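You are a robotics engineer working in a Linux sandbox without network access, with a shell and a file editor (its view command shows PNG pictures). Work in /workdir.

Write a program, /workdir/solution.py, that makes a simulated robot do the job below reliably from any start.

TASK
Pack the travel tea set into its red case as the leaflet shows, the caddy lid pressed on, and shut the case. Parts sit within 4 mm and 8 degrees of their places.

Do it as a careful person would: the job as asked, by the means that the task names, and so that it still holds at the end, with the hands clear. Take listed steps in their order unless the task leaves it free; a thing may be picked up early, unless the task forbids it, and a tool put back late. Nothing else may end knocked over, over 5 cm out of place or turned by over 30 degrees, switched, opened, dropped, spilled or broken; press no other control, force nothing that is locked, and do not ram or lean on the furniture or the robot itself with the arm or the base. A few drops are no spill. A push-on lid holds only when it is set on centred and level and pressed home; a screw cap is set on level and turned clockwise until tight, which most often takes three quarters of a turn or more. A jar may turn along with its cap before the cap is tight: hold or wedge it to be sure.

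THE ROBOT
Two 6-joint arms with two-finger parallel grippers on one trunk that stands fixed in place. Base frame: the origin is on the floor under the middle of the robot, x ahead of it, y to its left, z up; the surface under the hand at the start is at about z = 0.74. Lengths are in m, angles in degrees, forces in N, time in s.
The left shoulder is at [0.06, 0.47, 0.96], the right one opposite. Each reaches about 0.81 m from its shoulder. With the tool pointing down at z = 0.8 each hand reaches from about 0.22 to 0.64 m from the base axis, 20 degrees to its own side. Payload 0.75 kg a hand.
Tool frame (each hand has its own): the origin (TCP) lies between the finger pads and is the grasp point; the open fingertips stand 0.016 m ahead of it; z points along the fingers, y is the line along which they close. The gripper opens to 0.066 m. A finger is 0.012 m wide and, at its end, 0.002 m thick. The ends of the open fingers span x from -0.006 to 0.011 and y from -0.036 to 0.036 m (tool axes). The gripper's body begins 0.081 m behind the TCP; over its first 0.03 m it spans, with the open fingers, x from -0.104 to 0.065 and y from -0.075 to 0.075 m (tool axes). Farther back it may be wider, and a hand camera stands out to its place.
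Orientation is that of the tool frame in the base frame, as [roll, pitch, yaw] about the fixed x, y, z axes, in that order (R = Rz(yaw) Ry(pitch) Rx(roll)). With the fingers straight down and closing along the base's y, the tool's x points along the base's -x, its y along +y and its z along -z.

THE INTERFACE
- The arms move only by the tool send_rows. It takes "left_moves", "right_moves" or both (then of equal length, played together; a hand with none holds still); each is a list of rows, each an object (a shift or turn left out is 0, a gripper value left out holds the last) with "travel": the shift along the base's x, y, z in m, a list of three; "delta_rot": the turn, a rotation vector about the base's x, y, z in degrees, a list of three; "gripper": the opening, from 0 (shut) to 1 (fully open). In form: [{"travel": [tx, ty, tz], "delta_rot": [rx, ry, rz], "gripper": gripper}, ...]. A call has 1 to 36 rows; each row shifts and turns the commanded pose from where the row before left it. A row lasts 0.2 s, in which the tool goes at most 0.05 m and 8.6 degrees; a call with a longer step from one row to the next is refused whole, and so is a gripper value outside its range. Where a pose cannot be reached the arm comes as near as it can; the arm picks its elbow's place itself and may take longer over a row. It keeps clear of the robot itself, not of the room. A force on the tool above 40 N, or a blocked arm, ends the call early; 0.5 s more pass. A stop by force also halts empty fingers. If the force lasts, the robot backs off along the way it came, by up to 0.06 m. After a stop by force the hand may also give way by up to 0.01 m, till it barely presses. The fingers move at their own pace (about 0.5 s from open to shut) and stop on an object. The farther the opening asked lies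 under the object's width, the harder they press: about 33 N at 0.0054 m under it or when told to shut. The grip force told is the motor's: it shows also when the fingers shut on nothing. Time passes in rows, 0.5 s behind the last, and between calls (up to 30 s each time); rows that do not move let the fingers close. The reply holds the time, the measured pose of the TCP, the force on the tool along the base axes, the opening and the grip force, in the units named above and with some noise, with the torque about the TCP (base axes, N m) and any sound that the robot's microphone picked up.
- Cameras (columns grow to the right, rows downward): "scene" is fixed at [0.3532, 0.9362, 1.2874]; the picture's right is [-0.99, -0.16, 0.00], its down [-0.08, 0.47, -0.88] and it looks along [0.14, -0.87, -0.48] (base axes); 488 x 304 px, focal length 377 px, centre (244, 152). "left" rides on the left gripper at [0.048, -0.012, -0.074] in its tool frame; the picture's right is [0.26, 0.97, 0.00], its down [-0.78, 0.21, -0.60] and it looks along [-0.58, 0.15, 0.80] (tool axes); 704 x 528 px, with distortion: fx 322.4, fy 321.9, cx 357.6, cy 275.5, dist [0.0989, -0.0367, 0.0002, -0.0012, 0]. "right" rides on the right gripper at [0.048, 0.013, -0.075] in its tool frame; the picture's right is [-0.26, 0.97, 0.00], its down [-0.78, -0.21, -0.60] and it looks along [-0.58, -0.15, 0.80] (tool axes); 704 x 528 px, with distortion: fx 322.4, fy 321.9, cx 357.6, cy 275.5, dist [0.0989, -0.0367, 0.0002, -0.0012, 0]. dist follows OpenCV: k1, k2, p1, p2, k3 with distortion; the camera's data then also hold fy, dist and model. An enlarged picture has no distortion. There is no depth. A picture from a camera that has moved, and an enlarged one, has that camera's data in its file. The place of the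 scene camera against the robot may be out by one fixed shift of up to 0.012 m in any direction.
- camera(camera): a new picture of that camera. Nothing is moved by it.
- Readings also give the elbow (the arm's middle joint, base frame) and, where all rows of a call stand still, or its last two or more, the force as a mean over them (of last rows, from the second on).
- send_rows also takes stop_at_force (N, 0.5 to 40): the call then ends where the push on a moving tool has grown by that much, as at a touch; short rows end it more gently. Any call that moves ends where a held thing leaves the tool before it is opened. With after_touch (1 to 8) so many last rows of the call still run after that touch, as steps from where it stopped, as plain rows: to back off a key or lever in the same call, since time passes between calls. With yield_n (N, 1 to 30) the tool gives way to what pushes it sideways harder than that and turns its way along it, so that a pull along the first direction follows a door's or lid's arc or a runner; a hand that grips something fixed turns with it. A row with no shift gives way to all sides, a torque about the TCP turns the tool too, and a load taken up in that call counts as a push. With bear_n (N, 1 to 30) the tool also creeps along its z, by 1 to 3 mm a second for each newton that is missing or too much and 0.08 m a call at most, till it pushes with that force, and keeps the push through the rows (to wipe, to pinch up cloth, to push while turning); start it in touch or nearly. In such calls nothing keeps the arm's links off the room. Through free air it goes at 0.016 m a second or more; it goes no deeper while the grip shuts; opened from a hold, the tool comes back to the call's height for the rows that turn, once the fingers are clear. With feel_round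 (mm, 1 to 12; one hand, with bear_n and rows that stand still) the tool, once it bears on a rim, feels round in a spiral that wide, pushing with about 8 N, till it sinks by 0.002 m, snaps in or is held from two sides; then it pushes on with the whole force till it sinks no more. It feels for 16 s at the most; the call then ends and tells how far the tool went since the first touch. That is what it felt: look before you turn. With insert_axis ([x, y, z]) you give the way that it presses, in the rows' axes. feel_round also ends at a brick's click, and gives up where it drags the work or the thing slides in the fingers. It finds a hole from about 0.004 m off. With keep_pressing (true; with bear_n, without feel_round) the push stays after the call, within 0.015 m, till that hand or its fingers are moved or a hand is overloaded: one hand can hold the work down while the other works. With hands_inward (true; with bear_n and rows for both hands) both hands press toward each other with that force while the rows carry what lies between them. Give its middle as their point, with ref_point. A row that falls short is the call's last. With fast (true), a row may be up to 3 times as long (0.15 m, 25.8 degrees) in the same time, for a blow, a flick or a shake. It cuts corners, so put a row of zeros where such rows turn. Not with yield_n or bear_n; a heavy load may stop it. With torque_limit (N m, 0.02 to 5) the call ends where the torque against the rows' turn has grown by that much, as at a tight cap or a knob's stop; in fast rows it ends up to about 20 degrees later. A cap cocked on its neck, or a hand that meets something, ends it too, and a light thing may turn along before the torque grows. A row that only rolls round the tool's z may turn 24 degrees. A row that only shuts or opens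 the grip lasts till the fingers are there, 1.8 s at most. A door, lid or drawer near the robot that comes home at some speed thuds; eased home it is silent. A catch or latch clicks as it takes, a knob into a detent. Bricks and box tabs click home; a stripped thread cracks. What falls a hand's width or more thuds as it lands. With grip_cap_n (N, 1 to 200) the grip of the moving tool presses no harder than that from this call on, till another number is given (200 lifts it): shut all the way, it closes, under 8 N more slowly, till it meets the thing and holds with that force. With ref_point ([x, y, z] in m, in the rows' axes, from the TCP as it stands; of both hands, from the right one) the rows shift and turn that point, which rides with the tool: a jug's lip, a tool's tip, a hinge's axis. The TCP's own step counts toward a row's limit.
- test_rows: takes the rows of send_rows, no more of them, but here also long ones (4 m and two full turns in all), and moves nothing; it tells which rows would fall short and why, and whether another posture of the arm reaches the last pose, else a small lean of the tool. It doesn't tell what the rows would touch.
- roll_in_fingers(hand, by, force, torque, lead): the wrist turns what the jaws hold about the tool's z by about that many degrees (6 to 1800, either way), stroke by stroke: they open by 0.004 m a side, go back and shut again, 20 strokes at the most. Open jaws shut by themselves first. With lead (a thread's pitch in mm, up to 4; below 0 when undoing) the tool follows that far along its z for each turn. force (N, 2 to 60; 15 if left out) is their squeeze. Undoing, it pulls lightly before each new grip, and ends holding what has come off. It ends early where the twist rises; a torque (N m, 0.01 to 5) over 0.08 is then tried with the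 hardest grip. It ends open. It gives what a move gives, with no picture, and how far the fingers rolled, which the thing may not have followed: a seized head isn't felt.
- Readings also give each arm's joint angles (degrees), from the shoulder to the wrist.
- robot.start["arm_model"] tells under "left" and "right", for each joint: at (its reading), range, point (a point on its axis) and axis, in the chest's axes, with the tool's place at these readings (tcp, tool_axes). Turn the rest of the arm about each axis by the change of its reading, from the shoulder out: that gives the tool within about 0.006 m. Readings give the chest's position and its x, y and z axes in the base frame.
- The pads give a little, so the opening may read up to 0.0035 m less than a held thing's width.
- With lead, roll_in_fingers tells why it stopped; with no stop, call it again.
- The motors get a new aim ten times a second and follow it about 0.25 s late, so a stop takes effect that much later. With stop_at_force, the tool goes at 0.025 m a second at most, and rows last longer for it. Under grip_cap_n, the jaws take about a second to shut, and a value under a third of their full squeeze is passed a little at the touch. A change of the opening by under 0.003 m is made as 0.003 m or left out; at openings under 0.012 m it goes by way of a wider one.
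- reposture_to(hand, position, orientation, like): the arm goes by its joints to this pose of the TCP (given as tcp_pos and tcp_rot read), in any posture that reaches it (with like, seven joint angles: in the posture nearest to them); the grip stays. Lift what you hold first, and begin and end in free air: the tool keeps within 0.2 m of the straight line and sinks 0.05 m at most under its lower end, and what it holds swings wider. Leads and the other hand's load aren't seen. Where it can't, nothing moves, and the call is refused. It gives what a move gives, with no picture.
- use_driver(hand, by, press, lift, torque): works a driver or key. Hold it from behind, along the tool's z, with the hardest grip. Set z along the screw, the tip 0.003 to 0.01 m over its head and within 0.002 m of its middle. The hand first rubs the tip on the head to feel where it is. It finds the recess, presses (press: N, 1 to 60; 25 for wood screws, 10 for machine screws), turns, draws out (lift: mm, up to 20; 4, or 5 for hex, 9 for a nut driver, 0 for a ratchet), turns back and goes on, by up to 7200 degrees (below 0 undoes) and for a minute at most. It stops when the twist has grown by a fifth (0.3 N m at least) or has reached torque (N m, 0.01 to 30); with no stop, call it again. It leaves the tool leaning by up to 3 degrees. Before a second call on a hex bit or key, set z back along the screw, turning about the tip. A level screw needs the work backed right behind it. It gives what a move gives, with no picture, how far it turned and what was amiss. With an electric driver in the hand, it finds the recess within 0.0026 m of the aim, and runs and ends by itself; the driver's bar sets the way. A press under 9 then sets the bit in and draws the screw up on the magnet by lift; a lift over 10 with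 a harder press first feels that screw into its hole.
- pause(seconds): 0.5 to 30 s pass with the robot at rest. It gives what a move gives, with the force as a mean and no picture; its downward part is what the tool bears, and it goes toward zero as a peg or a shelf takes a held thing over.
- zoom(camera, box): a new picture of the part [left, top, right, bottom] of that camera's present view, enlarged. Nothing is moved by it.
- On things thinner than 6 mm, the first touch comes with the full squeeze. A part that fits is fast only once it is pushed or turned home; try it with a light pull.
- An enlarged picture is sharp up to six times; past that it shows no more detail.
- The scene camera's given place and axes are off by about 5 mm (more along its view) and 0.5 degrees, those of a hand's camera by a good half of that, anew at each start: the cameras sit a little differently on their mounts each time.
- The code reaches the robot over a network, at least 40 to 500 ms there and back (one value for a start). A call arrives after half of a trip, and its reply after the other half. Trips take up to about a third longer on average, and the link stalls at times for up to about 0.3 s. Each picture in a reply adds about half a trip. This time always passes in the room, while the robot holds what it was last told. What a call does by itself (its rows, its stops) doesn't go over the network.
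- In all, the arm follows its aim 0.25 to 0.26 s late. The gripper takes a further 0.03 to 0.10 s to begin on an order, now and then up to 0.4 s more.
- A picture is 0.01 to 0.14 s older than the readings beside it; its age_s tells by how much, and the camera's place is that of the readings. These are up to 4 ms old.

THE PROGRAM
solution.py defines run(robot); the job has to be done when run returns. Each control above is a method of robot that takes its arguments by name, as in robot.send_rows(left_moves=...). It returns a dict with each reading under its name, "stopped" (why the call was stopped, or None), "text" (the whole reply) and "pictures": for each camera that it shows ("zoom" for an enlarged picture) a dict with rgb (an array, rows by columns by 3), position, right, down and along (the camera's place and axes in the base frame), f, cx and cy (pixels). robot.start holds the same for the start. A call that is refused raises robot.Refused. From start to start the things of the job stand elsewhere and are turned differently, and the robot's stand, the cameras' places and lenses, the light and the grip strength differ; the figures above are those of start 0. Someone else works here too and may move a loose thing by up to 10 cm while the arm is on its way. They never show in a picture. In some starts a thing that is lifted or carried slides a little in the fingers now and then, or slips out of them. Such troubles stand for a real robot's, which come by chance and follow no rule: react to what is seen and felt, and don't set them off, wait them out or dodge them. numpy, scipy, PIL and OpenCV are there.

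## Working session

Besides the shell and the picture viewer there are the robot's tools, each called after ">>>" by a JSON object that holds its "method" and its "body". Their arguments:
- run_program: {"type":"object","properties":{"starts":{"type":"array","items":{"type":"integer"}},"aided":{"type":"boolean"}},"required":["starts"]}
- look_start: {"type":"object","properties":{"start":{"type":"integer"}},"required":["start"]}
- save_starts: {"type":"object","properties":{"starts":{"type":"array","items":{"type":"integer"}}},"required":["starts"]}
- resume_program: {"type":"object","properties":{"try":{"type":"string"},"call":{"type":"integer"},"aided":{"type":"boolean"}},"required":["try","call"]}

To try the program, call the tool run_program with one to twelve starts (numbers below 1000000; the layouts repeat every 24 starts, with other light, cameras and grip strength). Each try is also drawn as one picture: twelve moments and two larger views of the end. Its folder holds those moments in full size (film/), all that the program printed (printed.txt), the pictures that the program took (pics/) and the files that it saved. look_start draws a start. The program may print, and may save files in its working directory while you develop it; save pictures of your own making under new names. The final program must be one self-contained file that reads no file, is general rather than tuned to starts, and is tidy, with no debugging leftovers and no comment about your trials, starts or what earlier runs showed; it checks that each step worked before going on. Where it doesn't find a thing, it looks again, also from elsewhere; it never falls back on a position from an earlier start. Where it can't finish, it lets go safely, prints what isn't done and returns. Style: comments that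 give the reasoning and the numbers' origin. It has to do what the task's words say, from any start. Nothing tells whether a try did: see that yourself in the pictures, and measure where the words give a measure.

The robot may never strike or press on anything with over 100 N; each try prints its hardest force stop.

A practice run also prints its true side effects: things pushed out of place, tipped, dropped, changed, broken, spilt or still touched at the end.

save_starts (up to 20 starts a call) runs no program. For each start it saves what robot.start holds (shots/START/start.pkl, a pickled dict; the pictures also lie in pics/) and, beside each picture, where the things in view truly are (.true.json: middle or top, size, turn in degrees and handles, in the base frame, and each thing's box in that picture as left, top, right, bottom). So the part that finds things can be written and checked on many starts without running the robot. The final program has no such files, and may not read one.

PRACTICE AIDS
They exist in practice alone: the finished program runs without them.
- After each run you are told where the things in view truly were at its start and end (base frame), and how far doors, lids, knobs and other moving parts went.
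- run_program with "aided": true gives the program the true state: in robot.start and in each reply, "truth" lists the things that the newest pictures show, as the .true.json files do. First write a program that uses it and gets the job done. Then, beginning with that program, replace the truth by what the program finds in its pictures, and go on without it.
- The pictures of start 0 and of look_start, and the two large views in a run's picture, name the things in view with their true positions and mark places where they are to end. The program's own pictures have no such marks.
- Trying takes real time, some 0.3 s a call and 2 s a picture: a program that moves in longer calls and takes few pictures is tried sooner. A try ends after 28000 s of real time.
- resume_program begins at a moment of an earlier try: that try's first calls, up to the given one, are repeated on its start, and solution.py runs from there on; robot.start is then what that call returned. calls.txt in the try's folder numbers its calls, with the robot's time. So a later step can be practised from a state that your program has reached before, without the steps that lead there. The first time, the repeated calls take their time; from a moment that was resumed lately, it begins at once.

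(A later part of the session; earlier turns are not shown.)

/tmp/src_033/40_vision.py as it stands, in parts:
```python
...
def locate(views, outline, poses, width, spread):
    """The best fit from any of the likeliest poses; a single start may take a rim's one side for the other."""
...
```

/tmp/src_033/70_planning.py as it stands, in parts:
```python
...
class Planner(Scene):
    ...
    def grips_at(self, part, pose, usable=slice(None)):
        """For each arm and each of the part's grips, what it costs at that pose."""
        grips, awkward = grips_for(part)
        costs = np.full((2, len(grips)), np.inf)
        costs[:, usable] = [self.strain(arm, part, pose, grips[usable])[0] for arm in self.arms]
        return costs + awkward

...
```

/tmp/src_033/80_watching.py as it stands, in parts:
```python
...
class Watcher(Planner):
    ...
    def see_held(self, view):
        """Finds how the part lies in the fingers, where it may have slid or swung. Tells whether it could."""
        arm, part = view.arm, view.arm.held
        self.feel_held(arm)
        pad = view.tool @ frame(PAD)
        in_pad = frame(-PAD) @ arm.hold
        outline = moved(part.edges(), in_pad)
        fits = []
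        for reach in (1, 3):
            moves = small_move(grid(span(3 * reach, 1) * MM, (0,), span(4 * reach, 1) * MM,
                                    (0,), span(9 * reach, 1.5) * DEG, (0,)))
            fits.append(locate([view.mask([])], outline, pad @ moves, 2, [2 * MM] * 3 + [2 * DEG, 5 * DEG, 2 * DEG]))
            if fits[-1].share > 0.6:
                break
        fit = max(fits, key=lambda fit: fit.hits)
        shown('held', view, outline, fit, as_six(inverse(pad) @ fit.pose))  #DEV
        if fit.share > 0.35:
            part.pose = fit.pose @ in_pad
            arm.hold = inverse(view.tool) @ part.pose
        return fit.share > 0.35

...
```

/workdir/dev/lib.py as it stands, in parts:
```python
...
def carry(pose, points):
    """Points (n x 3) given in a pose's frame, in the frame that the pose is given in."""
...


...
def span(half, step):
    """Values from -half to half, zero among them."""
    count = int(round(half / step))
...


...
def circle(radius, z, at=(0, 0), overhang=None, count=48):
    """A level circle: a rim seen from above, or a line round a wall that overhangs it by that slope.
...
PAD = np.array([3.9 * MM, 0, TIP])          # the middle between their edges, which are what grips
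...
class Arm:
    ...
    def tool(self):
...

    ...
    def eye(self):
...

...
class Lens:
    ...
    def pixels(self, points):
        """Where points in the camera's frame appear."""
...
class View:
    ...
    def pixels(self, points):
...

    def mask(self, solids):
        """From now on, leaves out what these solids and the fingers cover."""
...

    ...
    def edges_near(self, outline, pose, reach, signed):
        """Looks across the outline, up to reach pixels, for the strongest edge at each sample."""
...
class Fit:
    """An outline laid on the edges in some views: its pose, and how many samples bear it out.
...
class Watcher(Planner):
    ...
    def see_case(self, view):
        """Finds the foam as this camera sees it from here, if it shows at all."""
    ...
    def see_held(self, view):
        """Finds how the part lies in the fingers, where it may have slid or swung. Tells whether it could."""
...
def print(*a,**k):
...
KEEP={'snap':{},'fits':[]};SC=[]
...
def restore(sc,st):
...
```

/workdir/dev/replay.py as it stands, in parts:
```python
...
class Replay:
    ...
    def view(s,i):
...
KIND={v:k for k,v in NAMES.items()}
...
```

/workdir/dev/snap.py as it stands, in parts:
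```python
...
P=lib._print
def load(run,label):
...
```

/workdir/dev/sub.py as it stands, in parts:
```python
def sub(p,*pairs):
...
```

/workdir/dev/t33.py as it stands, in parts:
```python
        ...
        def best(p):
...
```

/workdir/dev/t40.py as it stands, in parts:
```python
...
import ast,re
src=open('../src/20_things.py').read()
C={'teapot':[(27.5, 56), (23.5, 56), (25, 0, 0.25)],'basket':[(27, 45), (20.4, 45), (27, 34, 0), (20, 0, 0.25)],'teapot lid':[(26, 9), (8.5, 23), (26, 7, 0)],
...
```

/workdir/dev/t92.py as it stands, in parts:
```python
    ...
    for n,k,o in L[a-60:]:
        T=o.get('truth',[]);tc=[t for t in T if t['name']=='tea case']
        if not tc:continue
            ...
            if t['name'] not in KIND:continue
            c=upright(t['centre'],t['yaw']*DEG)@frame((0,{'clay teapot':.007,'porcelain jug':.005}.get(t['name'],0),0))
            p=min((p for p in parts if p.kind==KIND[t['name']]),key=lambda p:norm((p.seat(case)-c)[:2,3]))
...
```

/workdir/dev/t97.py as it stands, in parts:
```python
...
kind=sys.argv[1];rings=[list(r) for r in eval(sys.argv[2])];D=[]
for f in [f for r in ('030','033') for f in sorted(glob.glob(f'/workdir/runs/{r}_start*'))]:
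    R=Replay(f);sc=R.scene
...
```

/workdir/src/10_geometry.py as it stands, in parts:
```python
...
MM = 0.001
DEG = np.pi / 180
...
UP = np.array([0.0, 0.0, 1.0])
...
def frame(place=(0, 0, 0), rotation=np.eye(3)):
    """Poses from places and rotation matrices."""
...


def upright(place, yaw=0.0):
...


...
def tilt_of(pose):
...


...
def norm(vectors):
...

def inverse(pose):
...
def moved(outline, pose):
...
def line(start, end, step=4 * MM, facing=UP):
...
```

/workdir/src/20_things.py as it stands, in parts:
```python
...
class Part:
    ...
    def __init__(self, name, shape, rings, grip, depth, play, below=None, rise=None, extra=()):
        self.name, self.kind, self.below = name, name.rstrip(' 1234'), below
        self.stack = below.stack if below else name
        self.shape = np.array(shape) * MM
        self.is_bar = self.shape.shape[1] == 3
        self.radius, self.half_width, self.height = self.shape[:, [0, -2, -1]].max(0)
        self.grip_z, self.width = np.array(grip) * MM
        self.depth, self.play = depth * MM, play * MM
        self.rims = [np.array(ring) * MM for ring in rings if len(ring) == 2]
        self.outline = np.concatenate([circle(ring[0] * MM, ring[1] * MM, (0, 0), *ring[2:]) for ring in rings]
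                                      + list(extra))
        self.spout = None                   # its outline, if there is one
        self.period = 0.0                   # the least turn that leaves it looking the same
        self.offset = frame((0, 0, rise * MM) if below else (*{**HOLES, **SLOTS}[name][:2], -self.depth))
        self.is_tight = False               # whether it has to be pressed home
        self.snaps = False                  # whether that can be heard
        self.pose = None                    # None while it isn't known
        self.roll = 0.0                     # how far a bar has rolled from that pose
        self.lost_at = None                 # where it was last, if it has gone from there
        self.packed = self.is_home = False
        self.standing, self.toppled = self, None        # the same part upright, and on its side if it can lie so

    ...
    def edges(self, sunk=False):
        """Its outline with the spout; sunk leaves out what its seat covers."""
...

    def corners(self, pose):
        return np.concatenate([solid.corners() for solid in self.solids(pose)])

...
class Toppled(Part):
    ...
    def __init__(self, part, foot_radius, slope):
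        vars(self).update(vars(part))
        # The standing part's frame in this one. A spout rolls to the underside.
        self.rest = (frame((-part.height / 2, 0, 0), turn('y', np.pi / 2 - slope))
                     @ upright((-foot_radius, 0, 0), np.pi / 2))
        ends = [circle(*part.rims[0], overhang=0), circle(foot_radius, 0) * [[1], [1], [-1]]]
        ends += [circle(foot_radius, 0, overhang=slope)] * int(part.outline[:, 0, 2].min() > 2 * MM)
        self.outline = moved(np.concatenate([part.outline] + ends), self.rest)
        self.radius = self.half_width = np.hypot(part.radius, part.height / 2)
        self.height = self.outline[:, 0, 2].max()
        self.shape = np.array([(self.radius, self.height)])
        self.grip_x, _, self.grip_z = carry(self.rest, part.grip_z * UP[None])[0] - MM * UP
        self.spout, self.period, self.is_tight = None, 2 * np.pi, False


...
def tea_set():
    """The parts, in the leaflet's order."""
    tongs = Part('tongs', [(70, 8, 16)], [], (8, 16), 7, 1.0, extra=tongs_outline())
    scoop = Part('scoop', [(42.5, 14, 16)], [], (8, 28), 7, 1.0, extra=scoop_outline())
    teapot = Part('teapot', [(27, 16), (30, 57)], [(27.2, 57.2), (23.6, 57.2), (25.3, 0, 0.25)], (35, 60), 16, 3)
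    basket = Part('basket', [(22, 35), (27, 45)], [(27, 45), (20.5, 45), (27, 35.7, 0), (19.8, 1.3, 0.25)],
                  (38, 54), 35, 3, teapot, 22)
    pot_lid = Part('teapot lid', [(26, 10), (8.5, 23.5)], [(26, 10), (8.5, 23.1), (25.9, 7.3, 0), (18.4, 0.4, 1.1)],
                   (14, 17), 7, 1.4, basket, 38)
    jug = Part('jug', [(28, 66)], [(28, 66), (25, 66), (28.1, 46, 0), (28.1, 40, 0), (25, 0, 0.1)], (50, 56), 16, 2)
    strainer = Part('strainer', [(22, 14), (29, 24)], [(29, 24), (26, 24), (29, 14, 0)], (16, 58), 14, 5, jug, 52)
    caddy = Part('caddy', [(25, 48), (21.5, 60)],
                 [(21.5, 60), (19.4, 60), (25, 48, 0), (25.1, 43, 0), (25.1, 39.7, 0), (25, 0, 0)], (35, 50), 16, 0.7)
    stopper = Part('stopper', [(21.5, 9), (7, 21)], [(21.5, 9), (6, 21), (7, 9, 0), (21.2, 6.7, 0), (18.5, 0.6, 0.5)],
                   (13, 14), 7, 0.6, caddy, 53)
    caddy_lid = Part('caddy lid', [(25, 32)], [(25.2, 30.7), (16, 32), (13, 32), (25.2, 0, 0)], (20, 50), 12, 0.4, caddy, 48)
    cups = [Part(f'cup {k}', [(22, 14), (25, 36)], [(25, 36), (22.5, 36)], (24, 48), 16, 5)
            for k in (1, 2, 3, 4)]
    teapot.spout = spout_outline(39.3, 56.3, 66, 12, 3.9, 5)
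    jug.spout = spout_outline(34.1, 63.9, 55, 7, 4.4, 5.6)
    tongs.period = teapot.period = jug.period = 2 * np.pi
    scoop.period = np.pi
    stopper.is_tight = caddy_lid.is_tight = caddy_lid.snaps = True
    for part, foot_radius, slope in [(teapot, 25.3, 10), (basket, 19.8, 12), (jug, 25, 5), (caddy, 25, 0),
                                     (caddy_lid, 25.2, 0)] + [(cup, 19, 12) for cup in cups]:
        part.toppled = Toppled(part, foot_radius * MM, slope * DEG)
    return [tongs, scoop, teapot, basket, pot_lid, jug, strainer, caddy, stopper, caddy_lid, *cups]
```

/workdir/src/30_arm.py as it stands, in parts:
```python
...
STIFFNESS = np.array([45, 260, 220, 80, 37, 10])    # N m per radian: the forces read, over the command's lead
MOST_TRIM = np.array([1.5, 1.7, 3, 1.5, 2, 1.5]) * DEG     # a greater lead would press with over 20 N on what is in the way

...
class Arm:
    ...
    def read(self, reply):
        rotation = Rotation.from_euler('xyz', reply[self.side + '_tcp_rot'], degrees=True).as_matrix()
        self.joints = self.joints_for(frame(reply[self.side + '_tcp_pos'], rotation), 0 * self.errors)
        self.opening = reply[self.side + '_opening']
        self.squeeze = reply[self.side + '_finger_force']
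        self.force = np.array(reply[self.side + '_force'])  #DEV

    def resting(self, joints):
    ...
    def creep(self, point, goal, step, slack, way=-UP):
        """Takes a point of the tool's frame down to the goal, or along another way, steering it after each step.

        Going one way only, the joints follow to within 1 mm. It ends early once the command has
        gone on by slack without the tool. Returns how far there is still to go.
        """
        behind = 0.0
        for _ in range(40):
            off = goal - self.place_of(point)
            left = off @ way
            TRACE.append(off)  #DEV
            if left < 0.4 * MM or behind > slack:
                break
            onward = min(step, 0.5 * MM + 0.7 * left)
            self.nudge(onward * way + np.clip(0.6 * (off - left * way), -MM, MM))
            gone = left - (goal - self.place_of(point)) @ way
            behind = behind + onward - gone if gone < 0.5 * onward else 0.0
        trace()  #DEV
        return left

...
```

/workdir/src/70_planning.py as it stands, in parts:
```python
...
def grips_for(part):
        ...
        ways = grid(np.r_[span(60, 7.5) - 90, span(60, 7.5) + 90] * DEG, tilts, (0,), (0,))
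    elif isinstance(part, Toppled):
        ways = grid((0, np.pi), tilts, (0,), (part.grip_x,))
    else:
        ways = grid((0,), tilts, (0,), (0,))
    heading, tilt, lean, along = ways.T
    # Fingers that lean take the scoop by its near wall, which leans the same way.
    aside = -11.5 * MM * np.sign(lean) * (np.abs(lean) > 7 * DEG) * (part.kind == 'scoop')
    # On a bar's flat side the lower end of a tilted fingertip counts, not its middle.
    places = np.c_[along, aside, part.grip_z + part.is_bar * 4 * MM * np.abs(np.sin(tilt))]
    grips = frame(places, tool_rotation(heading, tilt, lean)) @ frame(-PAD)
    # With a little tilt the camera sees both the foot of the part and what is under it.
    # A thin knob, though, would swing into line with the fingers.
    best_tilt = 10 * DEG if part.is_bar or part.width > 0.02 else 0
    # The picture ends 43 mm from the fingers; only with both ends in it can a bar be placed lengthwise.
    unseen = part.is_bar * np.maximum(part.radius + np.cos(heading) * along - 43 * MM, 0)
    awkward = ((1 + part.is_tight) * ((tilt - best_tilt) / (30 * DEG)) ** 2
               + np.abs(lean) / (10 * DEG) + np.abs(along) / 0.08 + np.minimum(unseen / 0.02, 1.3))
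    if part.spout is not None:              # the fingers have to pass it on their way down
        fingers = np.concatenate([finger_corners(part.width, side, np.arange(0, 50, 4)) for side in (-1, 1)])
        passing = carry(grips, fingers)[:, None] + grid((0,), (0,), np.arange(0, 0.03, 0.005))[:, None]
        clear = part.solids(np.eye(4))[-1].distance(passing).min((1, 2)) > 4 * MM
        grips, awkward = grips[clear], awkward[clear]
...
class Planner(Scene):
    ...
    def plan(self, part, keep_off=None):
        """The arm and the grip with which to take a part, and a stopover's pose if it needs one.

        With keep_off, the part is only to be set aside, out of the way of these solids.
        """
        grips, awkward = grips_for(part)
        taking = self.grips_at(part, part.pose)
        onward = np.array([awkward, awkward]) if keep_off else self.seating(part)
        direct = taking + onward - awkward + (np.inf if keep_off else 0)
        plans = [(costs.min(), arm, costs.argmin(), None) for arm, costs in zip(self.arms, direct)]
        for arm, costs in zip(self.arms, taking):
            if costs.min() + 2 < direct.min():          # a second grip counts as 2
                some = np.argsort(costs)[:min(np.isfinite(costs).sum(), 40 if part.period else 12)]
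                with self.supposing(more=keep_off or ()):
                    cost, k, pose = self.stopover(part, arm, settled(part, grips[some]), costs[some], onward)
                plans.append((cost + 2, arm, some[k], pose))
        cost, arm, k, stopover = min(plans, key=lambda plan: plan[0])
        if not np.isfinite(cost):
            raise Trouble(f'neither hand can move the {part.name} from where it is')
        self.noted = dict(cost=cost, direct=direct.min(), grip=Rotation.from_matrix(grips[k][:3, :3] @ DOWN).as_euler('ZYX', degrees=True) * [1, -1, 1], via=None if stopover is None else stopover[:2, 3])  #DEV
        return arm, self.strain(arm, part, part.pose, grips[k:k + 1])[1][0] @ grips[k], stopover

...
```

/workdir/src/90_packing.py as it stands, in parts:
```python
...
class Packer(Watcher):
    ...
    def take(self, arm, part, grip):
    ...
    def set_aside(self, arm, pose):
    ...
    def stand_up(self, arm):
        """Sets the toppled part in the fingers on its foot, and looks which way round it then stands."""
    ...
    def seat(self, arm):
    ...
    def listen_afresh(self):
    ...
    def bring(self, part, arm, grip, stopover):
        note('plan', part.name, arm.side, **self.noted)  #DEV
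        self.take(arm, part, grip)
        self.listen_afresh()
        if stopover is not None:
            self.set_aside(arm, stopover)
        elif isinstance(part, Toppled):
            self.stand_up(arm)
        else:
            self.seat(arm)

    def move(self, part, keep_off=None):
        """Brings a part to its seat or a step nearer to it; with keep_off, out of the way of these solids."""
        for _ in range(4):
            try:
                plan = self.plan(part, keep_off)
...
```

View /workdir/dev/m.png

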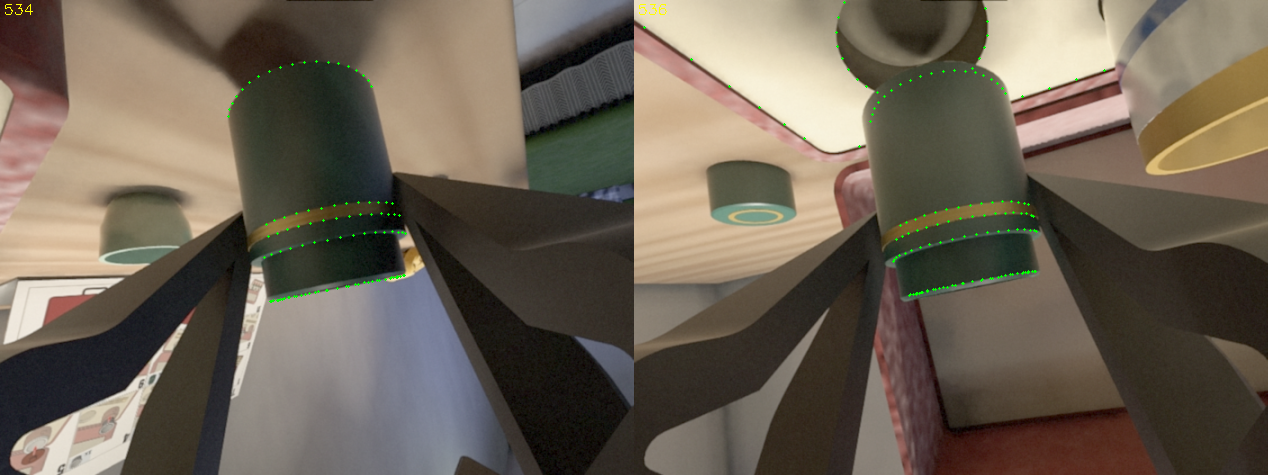

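```bash
cd /workdir; cat > dev/t98.py <<'E'
# aim error (held part against the case) replayed against the truth
from snap import *
res=[]
for f in [f for r in sys.argv[1:] for f in sorted(glob.glob(f'/workdir/runs/{r}_start*'))]:
    R=Replay(f);sc=R.scene;sc.__class__=Packer;last={}
    cases={c for c,l,*_ in R.keep['fits'] if l=='case'}
    for c,label,pts,pose,hits,share in R.keep['fits']:
        if label!='held':continue
        restore(sc,R.keep['snap'][c]);v=R.view(c);arm=v.arm;p=arm.held
        k=R.calls.index(c)
        if last.get('k')==k-1:arm.hold=last['hold']
        TT=R.log[c][2].get('truth',[])
        T=[t for t in TT if KIND.get(t['name'])==p.kind and norm(t['centre']-arm.tool[:3,3])<.07];tc=[t for t in TT if t['name']=='tea case']
        before=arm.hold;ok=sc.see_held(v);last=dict(k=k,hold=arm.hold);sh=KEEP['fits'][-1][-1]
        if T and tc and c in cases and T[0].get('tilt',0)<45:
            try:sc.see_case(v)
            except Trouble:continue
            t=T[0];true=inverse(upright((*tc[0]['centre'][:2],.77),tc[0]['yaw']*DEG))@upright(t['centre'],t['yaw']*DEG)@frame((0,{'clay teapot':.007,'porcelain jug':.005}.get(t['name'],0),0))
            est=inverse(sc.case)@p.pose@frame(p.height/2*UP)
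            res.append((f[14:17]+'_'+f[23:],c+1,p.kind,round(np.arcsin(-inverse(arm.hold)[2,0])/DEG),np.round((est-true)[:3,3]/MM,1),round(tilt_of(p.pose)/DEG),t.get('tilt',0),round(sh,2)))
        KEEP['snap'].clear();KEEP['fits'].clear()
pickle.dump(res,open(f'/tmp/aim_{sys.argv[1]}.pkl','wb'))
E
cat > dev/t98.sh <<'E'
cd /workdir; (python3 dev/t98.py 029 030 032 & python3 dev/t98.py 033 034 035; wait)
python3 - <<'X'
import pickle,numpy as np
res=sum((pickle.load(open(f'/tmp/aim_{r}.pkl','rb')) for r in('029','033')),[])
e=lambda r:np.hypot(*r[4][:2])
print(len(res),'; '.join('%s %.1f/%.1f sh %.2f'%(k,*np.percentile([e(r) for r in res if r[2]==k],(50,90)),np.median([r[7] for r in res if r[2]==k])) for k in sorted({r[2] for r in res})))
seen=set()
for r in res:
    if (e(r)>2.6 or abs(r[4][2])>3.5 or abs(r[5]-r[6])>4) and (r[0],r[2]) not in seen:print(*r);seen.add((r[0],r[2]))
X
E
chmod +x dev/t98.sh; time dev/t98.sh; sed -n 95,150p src/10_geometry.py
```

```text
490 basket 0.8/1.2 sh 0.96; caddy 1.3/7.5 sh 0.84; caddy lid 0.7/1.2 sh 0.98; cup 0.7/1.3 sh 0.96; jug 0.7/1.1 sh 0.91; scoop 0.7/1.3 sh 0.88; stopper 1.1/1.7 sh 0.82; strainer 0.9/1.6 sh 0.98; teapot 0.8/1.6 sh 0.90; teapot lid 0.9/1.5 sh 0.90; tongs 0.7/1.6 sh 0.92
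030_41 479 tongs 15 [ 4.2 -0.8  0.8] 2 1 0.96
030_47 447 caddy 48 [ 0.3  3.2 -2.4] 1 4 0.9
033_49 798 cup 36 [-3.7 -0.4 -1.3] 1 1 0.71
033_50 119 tongs 2 [-2.2 -1.8  2.3] 2 1 0.88
035_54 536 caddy 46 [ 0.2  6.1 -1.2] 1 1 0.77
    return np.concatenate([pose[..., :3, 3], Rotation.from_matrix(pose[..., :3, :3]).as_rotvec()], -1)


def straight(start, end, step):
    """Poses from after start up to end, evenly spaced; a turn counts by a lever of 0.2 m."""
    six = as_six(inverse(start) @ end)
    count = int(max(norm(six[:3]), 0.2 * norm(six[3:])) / step) + 1
    return start @ small_move(np.outer(np.arange(1, count + 1) / count, six))


def grid(*axes):
    """Every combination of the given values, one to a row."""
    return np.stack(np.meshgrid(*axes, indexing='ij'), -1).reshape(-1, len(axes)).astype(float)


def span(half, step):
    """Values from -half to half, zero among them."""
    count = int(round(half / step))
    return np.arange(-count, count + 1) * step


# ---------------------------------------------------------------- solids

class Solid:
    """A box, or a cylinder about its z axis, given by its middle's pose and half sizes."""

    def __init__(self, pose, half, is_round=False):
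        self.pose, self.half, self.is_round = pose, np.asarray(half, float), is_round

    @classmethod
    def between(cls, pose, low, high, is_round=False):
        low, high = np.array(low, float), np.array(high, float)
        return cls(pose @ frame((low + high) / 2), (high - low) / 2, is_round)

    def local(self, points):
        return (points - self.pose[:3, 3]) @ self.pose[:3, :3]

    def distance(self, points):
        """Distance to the surface, below zero inside."""
        inner = np.abs(self.local(points))
        if self.is_round:
            over = [np.hypot(inner[..., 0], inner[..., 1]) - self.half[0], inner[..., 2] - self.half[2]]
        else:
            over = [inner[..., k] - self.half[k] for k in range(3)]
        return np.sqrt(sum(np.maximum(o, 0) ** 2 for o in over)) + np.minimum(np.maximum.reduce(over), 0)

    def corners(self):
        if not self.is_round:
            return carry(self.pose, grid((-1, 1), (-1, 1), (-1, 1)) * self.half)
        angle, side = grid(np.arange(16) * np.pi / 8, (-1, 1)).T
        return carry(self.pose, np.c_[np.cos(angle), np.sin(angle), side] * self.half)

    def hides(self, eye, points):
        """Whether the solid's box stands between the eye and each point."""
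        start = self.local(eye)
        way = self.local(points) - start + 1e-9
real	0m52.471s
user	1m29.571s
sys	0m5.890s
```

```bash
cd /workdir; sed -n 155,191p src/10_geometry.py; cp /tmp/aim_029.pkl /tmp/aim0_029.pkl; cp /tmp/aim_033.pkl /tmp/aim0_033.pkl; cd dev; python3 - <<'E'
from sub import sub
sub('20_things.py',
'''        self.spout = None                   # its outline, if there is one
''','''        self.spout = None                   # its outline, if there is one
        self.walls = []                     # where it is a true cylinder: radius, from z, to z
''',
'''    def corners(self, pose):
''','''    def flanks(self, eye):
        """The sides of its walls, from a place in its frame. Seen side on, little else tells how far off it is."""
        bearing, far = np.arctan2(eye[1], eye[0]), norm(eye[:2])
        return [moved(line((radius, 0, low), (radius, 0, high), 2 * MM, (0, -side, 0)),
                      upright((0, 0, 0), bearing + side * np.arccos(radius / far)))
                for radius, low, high in self.walls if far > 2 * radius for side in (-1, 1)]

    def corners(self, pose):
''',
'''    tongs.period = teapot.period''','''    caddy.walls = np.array([(25, 1, 39), (21.5, 50, 59)]) * MM
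    tongs.period = teapot.period''',
'''        self.spout, self.period, self.is_tight = None, 2 * np.pi, False''','''        self.spout, self.walls, self.period, self.is_tight = None, [], 2 * np.pi, False''')
sub('80_watching.py',
'''        outline = moved(part.edges(), in_pad)
''','''        eye = (inverse(part.pose) @ view.eye)[:3, 3]
        outline = moved(np.concatenate([part.edges(), *part.flanks(eye)]), in_pad)
''')
E
cd ..; python3 dev/build.py; dev/t98.sh; python3 - <<'E'
import pickle,numpy as np
L=lambda p:{(r[0],r[1]):r for k in('029','033') for r in pickle.load(open(f'/tmp/{p}_{k}.pkl','rb')) if r[2]=='caddy'}
a,b=L('aim0'),L('aim')
for k in sorted(a,key=lambda k:a[k][3]):
    if k in b:print(*k,a[k][3],a[k][4],b[k][4],a[k][5],b[k][5],a[k][6],a[k][7],b[k][7])
E
```

```text
# An outline is an array of edge samples: n x (point, direction along the edge, facing) x 3.
# An edge is only looked for from the side that it faces.

def circle(radius, z, at=(0, 0), overhang=None, count=48):
    """A level circle: a rim seen from above, or a line round a wall that overhangs it by that slope.

    Seen edge on, a rim's far half would fall on its near half, so it only counts from 8 degrees up.
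    """
    angle = np.arange(count) * 2 * np.pi / count
    out = np.c_[np.cos(angle), np.sin(angle), 0 * angle]
    facing = UP + 0.14 * out if overhang is None else out - (overhang + 0.05) * UP
    return np.stack([radius * out + [*at, z], np.cross(UP, out), facing], 1)


def moved(outline, pose):
    return outline @ pose[:3, :3].T + np.outer((1, 0, 0), pose[:3, 3])


def line(start, end, step=4 * MM, facing=UP):
    start, end = np.array(start, float), np.array(end, float)
    count = max(int(norm(end - start) / step), 3)
    points = start + (np.arange(count)[:, None] + 0.5) / count * (end - start)
    along = (end - start) / norm(end - start)
    return np.stack([points, np.tile(along, (count, 1)), np.tile(facing, (count, 1))], 1)


def rectangle(at, half, z, step, trim):
    """A level rectangle, run anticlockwise like a circle, without its corners."""
    signs = np.array([(-1, -1), (1, -1), (1, 1), (-1, 1), (-1, -1)])
    corners = np.c_[np.array(at) + signs * half, np.full(5, z)]
    sides = []
    for start, end in zip(corners, corners[1:]):
        cut = trim * (end - start) / norm(end - start)
        sides.append(line(start + cut, end - cut, step))
    return np.concatenate(sides)

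2614 lines
490 basket 0.8/1.2 sh 0.96; caddy 1.2/1.9 sh 0.85; caddy lid 0.7/1.2 sh 0.98; cup 0.7/1.3 sh 0.96; jug 0.7/1.1 sh 0.91; scoop 0.7/1.3 sh 0.88; stopper 1.1/1.7 sh 0.82; strainer 0.9/1.6 sh 0.98; teapot 0.8/1.6 sh 0.90; teapot lid 0.9/1.5 sh 0.90; tongs 0.7/1.6 sh 0.92
030_41 479 tongs 15 [ 4.2 -0.8  0.8] 2 1 0.96
033_49 798 cup 36 [-3.7 -0.4 -1.3] 1 1 0.71
033_50 119 tongs 2 [-2.2 -1.8  2.3] 2 1 0.88
035_54 536 caddy 46 [ 0.2  5.2 -1.3] 1 1 0.73
030_26 447 -28 [ 0.7 -0.6  0.1] [ 0.7 -0.6  0.1] 0 0 2 0.91 0.91
030_26 456 -28 [ 0.8 -0.4  0.2] [ 0.8 -0.4  0.2] 0 0 2 0.89 0.89
030_26 428 -27 [ 1.6 -0.4  0.7] [ 1.6 -0.4  0.7] 0 0 2 0.89 0.89
030_26 434 -26 [ 1.7 -0.5  0.1] [ 1.7 -0.5  0.1] 1 1 2 0.9 0.9
030_46 493 11 [ 0.   0.1 -0.2] [ 0.1  0.1 -0.2] 0 0 0 0.94 0.91
033_49 570 11 [-0.2 -1.2  0. ] [-0.2 -1.2  0.1] 0 0 0 0.95 0.94
035_54 858 11 [ 0.5  0.  -0.1] [ 0.5 -0.  -0.1] 0 0 0 0.92 0.9
033_55 501 21 [ 0.7 -0.9 -0.3] [ 0.7 -0.9 -0.3] 0 0 0 0.87 0.88
030_42 560 22 [-0.8  1.   0.1] [-0.8  1.1  0. ] 1 1 1 0.92 0.9
030_41 879 26 [-0.4 -0.3 -0. ] [-0.3 -0.3 -0. ] 0 0 0 0.87 0.85
032_35 486 26 [-0.4  0.7 -0.4] [-0.3  0.7 -0.4] 0 0 0 0.89 0.88
033_53 537 26 [ 0.5 -0.6 -0.5] [ 0.5 -0.7 -0.4] 0 0 1 0.88 0.86
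033_59 473 27 [ 0.1 -0.   0.2] [ 0.1 -0.1  0.2] 0 0 0 0.89 0.86
030_34 506 31 [-1.1 -0.4  0.1] [-1.  -0.4  0.1] 0 0 0 0.88 0.87
030_40 446 31 [0.4 1.7 0. ] [0.3 1.5 0.1] 0 0 0 0.84 0.83
033_50 555 31 [ 1.   0.4 -0.5] [ 0.9  0.3 -0.4] 0 0 0 0.85 0.85
033_56 554 31 [-0.3  0.8  0.2] [-0.3  0.8  0.2] 0 0 0 0.86 0.85
033_57 474 31 [ 0.5  1.  -0.2] [ 0.4  0.9 -0.1] 0 0 1 0.87 0.88
033_58 472 32 [-0.9  0.2  0.2] [-0.8  0.3  0.2] 0 0 0 0.86 0.84
030_32 503 34 [-0.2  0.2  0.2] [-0.2  0.2  0.2] 2 2 3 0.81 0.81
029_28 397 36 [-0.4  0.3 -0.5] [-0.2  0.3 -0.4] 0 0 0 0.84 0.81
030_43 452 36 [-1.2  1.4 -0.2] [-1.4  1.3 -0.3] 0 0 0 0.83 0.84
033_52 462 36 [ 0.3  1.1 -0.6] [ 0.3  1.  -0.5] 1 1 0 0.77 0.75
034_52 416 36 [-0.5  1.6 -0.8] [-0.5  1.5 -0.7] 1 1 1 0.78 0.75
033_48 652 40 [ 0.4  0.6 -0.3] [ 0.3  0.5 -0.2] 1 1 1 0.8 0.78
032_36 502 41 [ 1.1  1.  -0.4] [ 1.   0.9 -0.3] 1 1 2 0.81 0.76
035_48 459 41 [ 1.1  0.7 -0.6] [ 1.   0.6 -0.6] 0 0 0 0.79 0.76
029_24 474 42 [ 0.5  1.5 -0.3] [ 0.5  1.5 -0.3] 1 1 1 0.78 0.75
030_44 583 42 [ 0.8  1.3 -0.8] [ 0.8  1.2 -0.8] 1 1 0 0.77 0.74
033_51 432 46 [ 0.9  1.6 -0.1] [ 0.9  1.5 -0.1] 1 1 1 0.89 0.82
035_54 536 46 [ 0.2  6.1 -1.2] [ 0.2  5.2 -1.3] 1 1 1 0.77 0.73
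030_47 447 48 [ 0.3  3.2 -2.4] [-0.1  0.3 -0.1] 1 3 4 0.9 0.85
035_54 659 49 [-0.3  9.3  1.4] [0.7 2.3 0.7] 2 2 2 0.68 0.79
035_54 691 49 [-1.1  8.1  1.4] [0.2 4.7 0.3] 0 3 3 0.69 0.81
035_54 558 50 [-0.2  6.9 -1.5] [ 0.7  1.3 -0.8] 4 5 4 0.81 0.86
035_54 575 50 [ 0.1  7.2 -0.9] [ 1.1  1.  -0.5] 1 2 1 0.79 0.88
035_54 593 50 [-0.   7.5 -0.2] [ 1.   0.9 -0. ] 0 1 1 0.78 0.88
035_54 610 50 [ 0.1  7.8 -0.3] [ 1.2  1.3 -0. ] 0 2 1 0.79 0.87
035_54 675 50 [-0.6  9.   0.1] [0.9 2.6 0.4] 1 2 4 0.7 0.69
035_54 626 51 [-0.1  7.4 -0.1] [1.  0.4 0. ] 0 2 2 0.78 0.8
035_54 643 51 [-0.5  7.5  0. ] [0.7 1.2 0.1] 1 2 2 0.75 0.83
```

```bash
cd /workdir; cat > dev/t99.py <<'E'
from snap import *
ims=[]
for run,cs in [('035_start54',(534,536)),('030_start44',(583,)),('033_start52',(462,))]:
    R=Replay('/workdir/runs/'+run);sc=R.scene;sc.__class__=Packer;hold=None
    for c in cs:
        c-=1;restore(sc,R.keep['snap'][c]);v=R.view(c);arm=v.arm;p=arm.held
        if hold is not None:arm.hold=hold
        pose=v.tool@arm.hold;out=np.concatenate([p.edges(),*p.flanks((inverse(pose)@v.eye)[:3,3])])
        f=Fit([v.mask([])],out,pose,[2*MM]*3+[2*DEG]*3,(3.5,2.5,2));hold=inverse(v.tool)@f.pose
        at,n,found,seen=v.edges_near(out,f.pose,3,False);px=v.pixels(carry(f.pose,out[:,0]));g=np.sum((at-px)*n,1)
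        gr=[48]*6+[19,19,4,4];i=0;s=''
        for k in gr:
            sl=slice(i,i+k);i+=k;ff=found[sl]
            s+=' %d/%d:%.1f'%((np.abs(g[sl][ff])<1.2).sum(),seen[sl].sum(),np.median(g[sl][ff]) if ff.any() else 0)
        P(run,c+1,f.hits,f.seen,s)
        lo=np.int32(px[seen].mean(0)-(110,150));lo=np.maximum(lo,0);im=np.uint8(np.clip(v.image[lo[1]:lo[1]+300,lo[0]:lo[0]+220,::-1]*1.3,0,255));im=cv2.resize(im,None,fx=2,fy=2)
        for q,ok in zip(px[seen],(found&(np.abs(g)<1.2))[seen]):cv2.circle(im,tuple(np.int32((q-lo+.5)*2)),1,(0,255,0) if ok else (0,0,255))
        ims.append(im)
cv2.imwrite('/workdir/dev/m1.png',np.hstack(ims[1:]))
E
cd dev; python3 t99.py
```

```text
035_start54 534 118 139  17/21:0.2 20/21:0.1 10/16:-0.1 14/14:0.2 13/13:0.0 18/19:-0.3 13/13:-0.3 14/14:0.3 0/4:-2.9 0/4:3.0
035_start54 536 92 139  11/21:0.2 10/21:1.5 9/16:-0.3 14/14:-0.1 13/13:0.1 13/19:-0.0 8/13:-0.4 9/14:0.1 0/4:-3.0 2/4:1.2
030_start44 583 114 167  16/36:-1.2 36/36:0.1 0/14:-2.2 13/13:-0.2 13/13:0.1 19/20:-0.0 8/13:-0.3 13/14:0.2 0/4:-3.0 0/4:3.5
033_start52 462 131 190  17/48:-1.3 48/48:0.2 1/13:1.7 13/13:-0.3 13/13:-0.2 18/19:-0.0 10/13:-0.5 13/15:0.4 0/4:-3.5 0/4:3.5
```

View /workdir/dev/m1.png

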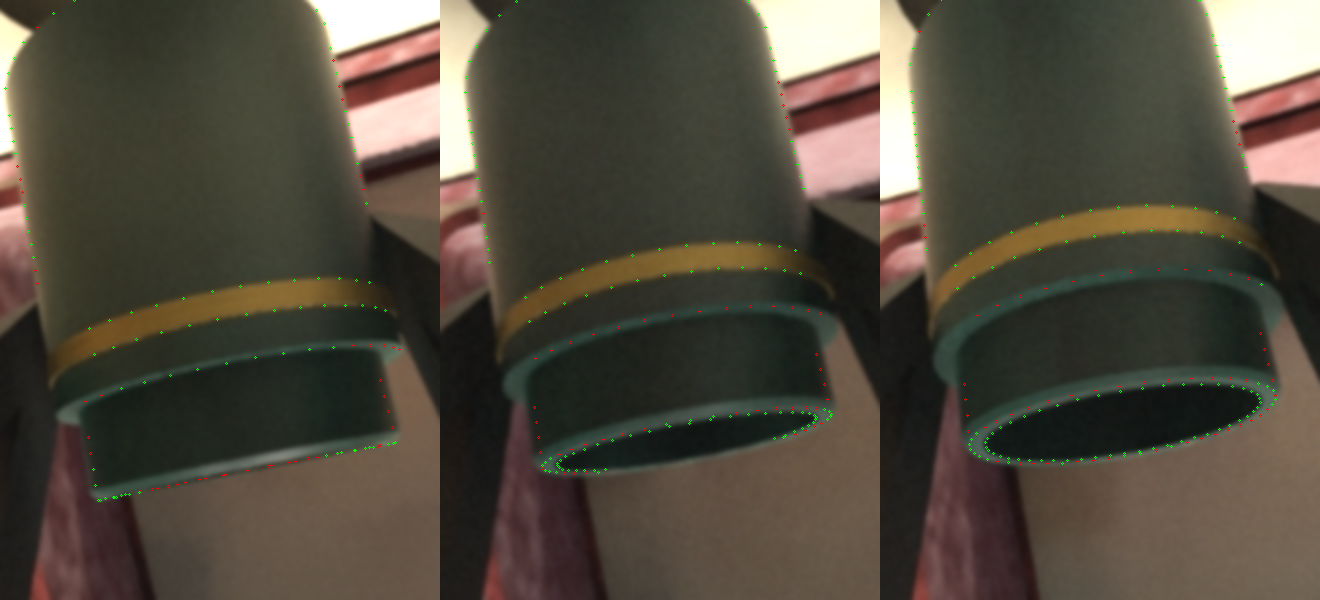

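```bash
cd /workdir; cat > dev/t100.py <<'E'
# t100.py kind : refit ring sizes from in-hand views
from snap import *
kind=sys.argv[1];V=[]
for f in [f for r in ('030','033','035') for f in sorted(glob.glob(f'/workdir/runs/{r}_start*'))]:
    R=Replay(f);sc=R.scene;sc.__class__=Packer;n=0
    for c,label,pts,pose,hits,share in R.keep['fits']:
        if label!='held':continue
        restore(sc,R.keep['snap'][c])
        if not any(a.held and a.held.kind==kind for a in sc.arms) or n>=2 or ('035_start54' in f and n):continue
        v=R.view(c);V.append([v.mask([]),pose@frame(-PAD)@v.arm.hold]);n+=1;part=v.arm.held
rings=[list(r) for r in eval(sys.argv[2])];free=eval(sys.argv[3]);walls=np.array(eval(sys.argv[4]),float)
ring=lambda r:circle(r[0]*MM,r[1]*MM,(0,0),*r[2:])
def score(out,v,pose):
    at,n,found,seen=v.edges_near(out,pose,2,False);g=np.sum((at-v.pixels(carry(pose,out[:,0])))*n,1)
    return np.sum(found*np.exp(-(g/.9)**2)),seen.sum()
part.walls=walls*MM
for it in range(3):
    sh=[]
    for e in V:
        f=Fit([e[0]],np.concatenate([ring(r) for r in rings]+part.flanks((inverse(e[1])@e[0].eye)[:3,3])),e[1],[2*MM]*3+[2*DEG]*3,(3,2));e[1]=f.pose;sh.append(f.share)
    P(len(V),'share',np.percentile(sh,(5,50)).round(2),rings)
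    for k in free:
        r=rings[k];best=max(((np.divide(*np.sum([score(ring([r[0]+a,r[1]+b]+r[2:]),*e) for e in V],0)),a,b) for a in span(.4,.2)/(1+(it>0)) for b in span(.4,.2)/(1+(it>0))))
        r[0]=round(float(r[0]+best[1]),2);r[1]=round(float(r[1]+best[2]),2);P(' ',k,round(best[0],2),end='')
    P()
P(rings)
for k in range(len(walls)):
    for d in span(.4,.1):
        part.walls=(walls[k:k+1]+(d,0,0))*MM
        S=[score(np.concatenate(F),*e) for e in V if len(F:=part.flanks((inverse(e[1])@e[0].eye)[:3,3]))]
        P('%.1f:%.2f'%(walls[k,0]+d,np.divide(*np.sum(S,0))),end=' ')
    P()
E
cd dev; time python3 t100.py caddy "[(22,59.7),(19.4,60),(24.9,47.6,0),(25.1,43,0),(25.1,39.7,0),(25,0,0)]" "[0,1,2,3,4]" "[(25.1,1,39),(22.3,50,59)]"
```

```text
45 share [0.67 0.82] [[22, 59.7], [19.4, 60], [24.9, 47.6, 0], [25.1, 43, 0], [25.1, 39.7, 0], [25, 0, 0]]
  0 0.52  1 0.77  2 0.79  3 0.85  4 0.84
45 share [0.74 0.86] [[21.6, 59.9], [19.6, 60.0], [24.9, 47.6, 0], [25.1, 43.0, 0], [25.1, 39.7, 0], [25, 0, 0]]
  0 0.59  1 0.84  2 0.83  3 0.84  4 0.88
45 share [0.73 0.86] [[21.6, 59.9], [19.6, 60.0], [25.0, 47.6, 0], [25.2, 43.1, 0], [25.2, 39.8, 0], [25, 0, 0]]
  0 0.6  1 0.84  2 0.85  3 0.85  4 0.9
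[[21.6, 59.9], [19.6, 60.0], [25.0, 47.6, 0], [25.3, 43.1, 0], [25.3, 39.9, 0], [25, 0, 0]]
24.7:0.19 24.8:0.29 24.9:0.45 25.0:0.64 25.1:0.77 25.2:0.74 25.3:0.59 25.4:0.39 25.5:0.24 
21.9:0.10 22.0:0.15 22.1:0.29 22.2:0.51 22.3:0.72 22.4:0.80 22.5:0.68 22.6:0.44 22.7:0.23 
real	0m22.847s
user	0m22.066s
sys	0m0.572s
```

```bash
cd /workdir/dev; (python3 t100.py caddy "[(22.4,59.8),(19.6,60),(25,47.6,0),(25.3,43.1,0),(25.3,39.9,0),(25,0,0)]" "[0,1,2]" "[(25.15,1,39),(22.4,50,59)]" | head -7 > /tmp/a.txt &  python3 t100.py caddy "[(21.5,60),(19.4,60),(25,48,0),(25.1,43,0),(25.1,39.7,0),(25,0,0)]" "[]" "[(25.15,1,39),(22.4,50,59)]" | sed -n 5p; wait); cat /tmp/a.txt
```

```text
45 share [0.71 0.84] [[21.5, 60], [19.4, 60], [25, 48, 0], [25.1, 43, 0], [25.1, 39.7, 0], [25, 0, 0]]
45 share [0.66 0.8 ] [[22.4, 59.8], [19.6, 60], [25, 47.6, 0], [25.3, 43.1, 0], [25.3, 39.9, 0], [25, 0, 0]]
  0 0.43  1 0.82  2 0.83
45 share [0.73 0.82] [[22.0, 59.8], [19.6, 60.0], [25.0, 47.6, 0], [25.3, 43.1, 0], [25.3, 39.9, 0], [25, 0, 0]]
  0 0.53  1 0.85  2 0.86
45 share [0.75 0.86] [[21.8, 59.9], [19.6, 60.0], [25.1, 47.6, 0], [25.3, 43.1, 0], [25.3, 39.9, 0], [25, 0, 0]]
  0 0.6  1 0.84  2 0.87
[[21.7, 59.9], [19.6, 60.0], [25.1, 47.6, 0], [25.3, 43.1, 0], [25.3, 39.9, 0], [25, 0, 0]]
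```

```bash
cd /workdir/dev; python3 - <<'E'
from sub import sub
sub('20_things.py',
'''[(21.5, 60), (19.4, 60), (25, 48, 0), (25.1, 43, 0), (25.1, 39.7, 0), (25, 0, 0)], (35, 50), 16, 0.7)''',
'''[(21.6, 59.9), (19.6, 60), (25, 47.6, 0), (25.3, 43.1, 0), (25.3, 39.9, 0), (25, 0, 0)],
                 (35, 50), 16, 0.7)''',
'''[(25, 1, 39), (21.5, 50, 59)]''','''[(25.1, 1, 39), (22.4, 50, 59)]''')
E
cd ..; python3 dev/build.py; dev/t98.sh; cd dev; python3 - <<'E'
from sub import sub
sub('80_watching.py',
'''        fits = []
        for reach in (1, 3):
''','''        spread = [2 * MM] * 3 + [2 * DEG, 5 * DEG, 2 * DEG]
        fits = [Fit([view.mask([])], outline, pad, spread)]         # mostly it lies as it did
        for reach in (1, 3):
''',
'''locate([view.mask([])], outline, pad @ moves, 2, [2 * MM] * 3 + [2 * DEG, 5 * DEG, 2 * DEG]))''','''locate([view], outline, pad @ moves, 2, spread))''')
E
cd ..; python3 dev/build.py; dev/t98.sh; grep -n "def mask" -A16 src/40_vision.py
```

```text
2615 lines
490 basket 0.8/1.2 sh 0.96; caddy 1.3/2.1 sh 0.86; caddy lid 0.7/1.2 sh 0.98; cup 0.7/1.3 sh 0.96; jug 0.7/1.1 sh 0.91; scoop 0.7/1.3 sh 0.88; stopper 1.1/1.7 sh 0.82; strainer 0.9/1.6 sh 0.98; teapot 0.8/1.6 sh 0.90; teapot lid 0.9/1.5 sh 0.90; tongs 0.7/1.6 sh 0.92
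030_41 479 tongs 15 [ 4.2 -0.8  0.8] 2 1 0.96
033_49 798 cup 36 [-3.7 -0.4 -1.3] 1 1 0.71
033_50 119 tongs 2 [-2.2 -1.8  2.3] 2 1 0.88
035_54 610 caddy 52 [ 0.9  5.5 -0.6] 1 1 0.82
2616 lines
490 basket 0.8/1.2 sh 0.96; caddy 1.3/2.0 sh 0.87; caddy lid 0.7/1.2 sh 0.98; cup 0.7/1.3 sh 0.96; jug 0.7/1.1 sh 0.91; scoop 0.7/1.4 sh 0.88; stopper 1.1/1.7 sh 0.83; strainer 0.9/1.6 sh 0.98; teapot 0.7/1.6 sh 0.91; teapot lid 0.9/1.5 sh 0.91; tongs 0.7/1.3 sh 0.92
030_41 479 tongs 15 [ 4.2 -0.8  0.8] 2 1 0.96
033_49 798 cup 36 [-3.7 -0.4 -1.3] 1 1 0.71
033_50 119 tongs 2 [-2.2 -1.8  2.3] 2 1 0.88
035_54 610 caddy 51 [ 0.9  5.6 -0.6] 1 1 0.82
83:    def mask(self, solids):
84-        """From now on, leaves out what these solids and the fingers cover."""
85-        to_eye = inverse(self.eye)
86-        self.free = self.lens.free_of(self.fingers + [carry(to_eye, solid.corners()) for solid in solids])
87-        return self
88-
89-    def colours(self, points):
90-        """The logarithms of the colours at those of the points that can be seen."""
91-        pixels = self.pixels(points)
92-        return np.log(sample(self.image, pixels)[sample(self.free, pixels) > 0])
93-
94-    def trace(self, outline, pose):
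95-        """An outline's pixels, the unit normals there, and which of its samples can be seen."""
96-        back = np.swapaxes(pose[..., :3, :3], -1, -2)
97-        points = carry(pose, outline[:, 0])
98-        pixels = self.pixels(points)
99-        along = self.pixels(points + 1e-4 * outline[:, 1] @ back) - pixels
```

```bash
cd /workdir; cat > dev/t101.py <<'E'
# forces read during creeps: the highest upward force before a step that still went on, and at the end
import pickle,glob,numpy as np,sys
going=[];ends=[]
for f in [f for r in sys.argv[1:] for f in sorted(glob.glob(f'/workdir/runs/{r}_start*'))]:
    st,L,K=pickle.load(open(f+'/log.pkl','rb'))
    for end,T in K['low']:
        n=len(T)-1
        if n<1 or n>45:continue
        calls=L[end-n:end]
        if any(c[0]!='send_rows' for c in calls):continue
        s='left' if 'left_moves' in calls[0][1] else 'right'
        F=np.array([c[2][s+'_force'] for c in calls]);z=-T[1:,2]
        later=z-z[-1]
        if (later>1e-3).any():going.append((F[later>1e-3,2].max(),np.linalg.norm(F[later>1e-3],axis=1).max(),f[14:],end))
        ends.append((F[:,2].max(),np.linalg.norm(F,axis=1).max(),f[14:],end,z[-1]*1e3))
for name,A in(('going',going),('all',ends)):
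    a=np.array([x[:2] for x in A]);print(name,len(a),np.percentile(a,(50,90,99,99.8,100),axis=0).T.round(1).tolist())
    print([(round(x[0]),round(x[1]),x[2][:3]+x[2][9:],x[3]) for x in sorted(A,key=lambda x:-x[1])[:10]])
E
python3 dev/t101.py 030 032 033 034
```

```text
going 1760 [[4.3, 5.4, 13.0, 19.2, 21.5], [7.4, 15.5, 22.0, 24.2, 26.6]]
[(2, 27, '03042', 423), (5, 25, '03348', 644), (3, 25, '03454', 116), (2, 24, '03353', 549), (0, 24, '03354', 116), (6, 24, '03349', 85), (4, 23, '03355', 547), (8, 23, '03355', 836), (4, 23, '03353', 593), (4, 23, '03034', 344)]
all 2002 [[4.6, 8.6, 21.5, 32.7, 36.6], [9.8, 19.0, 26.5, 35.3, 39.7]]
[(37, 40, '03348', 903), (36, 38, '03348', 888), (36, 37, '03348', 873), (36, 36, '03348', 858), (33, 35, '03348', 913), (29, 34, '03359', 519), (33, 34, '03348', 883), (32, 33, '03348', 868), (30, 32, '03348', 898), (31, 32, '03348', 843)]
```

```bash
cd /workdir/dev; python3 - <<'E'
from sub import sub
sub('30_arm.py',
'''        self.force = np.array(reply[self.side + '_force'])  #DEV
''','''        self.force = np.array(reply[self.side + '_force'])
''',
'''        Going one way only, the joints follow to within 1 mm. It ends early once the command has
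        gone on by slack without the tool. Returns how far there is still to go.
''','''        Going one way only, the joints follow to within 1 mm. It ends early once the command has
        gone on by slack without the tool, or the force read is more than friction can explain.
        Returns how far there is still to go.
''',
'''            if left < 0.4 * MM or behind > slack:''','''            if left < 0.4 * MM or behind > slack or (behind and norm(self.force) > MOST_FRICTION):''',
'''MOST_TRIM = ''','''MOST_FRICTION = 27                          # N: the most that is read in free air
MOST_TRIM = ''')
sub('20_things.py',
'''        self.packed = self.is_home = False
''','''        self.failed = []                    # the arms and grips with which it has come to trouble
        self.packed = self.is_home = False
''')
sub('70_planning.py',
'''        taking = self.grips_at(part, part.pose)
''','''        taking = self.grips_at(part, part.pose)
        for arm, grip in part.failed:       # so that the same slant isn't tried over and over
            taking[self.arms.index(arm)] += 0.6 * (norm(grips[:, 2, :3] - grip[2, :3]) < 8 * DEG)
''',
'''    # On a bar's flat side the lower end of a tilted fingertip counts, not its middle.
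    places = np.c_[along, aside, part.grip_z + part.is_bar * 4 * MM * np.abs(np.sin(tilt))]
''','''    # The lower end of a tilted fingertip is what grips a bar's flat side, and it has to clear a knob's plate.
    has_knob = part.width < 0.02 and not part.is_bar
    places = np.c_[along, aside, part.grip_z + (4 * part.is_bar + 1.5 * has_knob) * MM * np.abs(np.sin(tilt))]
''',
'''    best_tilt = 10 * DEG if part.is_bar or part.width > 0.02 else 0
''','''    best_tilt = 0 if has_knob else 10 * DEG
''')
sub('90_packing.py',
'''        self.take(arm, part, grip)
        self.listen_afresh()
        if stopover is not None:
            self.set_aside(arm, stopover)
        elif isinstance(part, Toppled):
            self.stand_up(arm)
        else:
            self.seat(arm)
''','''        try:
            self.take(arm, part, grip)
            self.listen_afresh()
            if stopover is not None:
                self.set_aside(arm, stopover)
            elif isinstance(part, Toppled):
                self.stand_up(arm)
            else:
                self.seat(arm)
        except Trouble:
            part.failed.append((arm, grip))
            raise
''')
E
cd ..; python3 dev/build.py; cat dev/t52.py | head -30; cd dev; python3 t52.py 035_start54 2>&1 | tail -16 | cut -c1-140
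```

```text
2626 lines
# dry planning of the whole job from a survey snapshot: t52.py RUN...
from snap import *
def bring(sc,part,arm,grip,via):
    e=Rotation.from_matrix(grip[:3,:3]@DOWN).as_euler('ZYX',degrees=True)
    OUT.append(f"{part.name}{'>' if via is not None else ''}{arm.side[0].upper()}{-e[1]:.0f}"+(f"/{e[2]:.0f}" if abs(e[2])>1 else ''))
    part.pose=part.seat(sc.case) if via is None else via;sc.busy=arm
def stroke(sc,path):
    k=sc.plan_stroke(path)[3];sc.put_case(path[k-1]);OUT.append(f'STROKE{k}{fmt(sc.case[:2,3])}');return path[k:]
def press_home(sc,part):sc.plan_push(carry(part.pose,part.height*UP[None]),[part]);part.is_home=True
Packer.bring,Packer.stroke,Packer.press_home=bring,stroke,press_home
for run in sys.argv[1:]:
    OUT=[];sc=load(run,'place_case');t0=time.time()
    try:
        sc.place_case();sc.sort_cups()
        for p in sc.parts:sc.pack(p)
        OUT.append('lid%.1f'%sc.plan_lid()[0])
    except Trouble as t:OUT.append('FAIL '+str(t))
    P(run,round(time.time()-t0),', '.join(OUT))
035_start54 79 tongsL-5, scoop>R19/-21, scoopR15, teapotR45, basketL20, teapot lidR-45, jugL25, strainerR25, caddyR45, stopperL-45, caddy li
```

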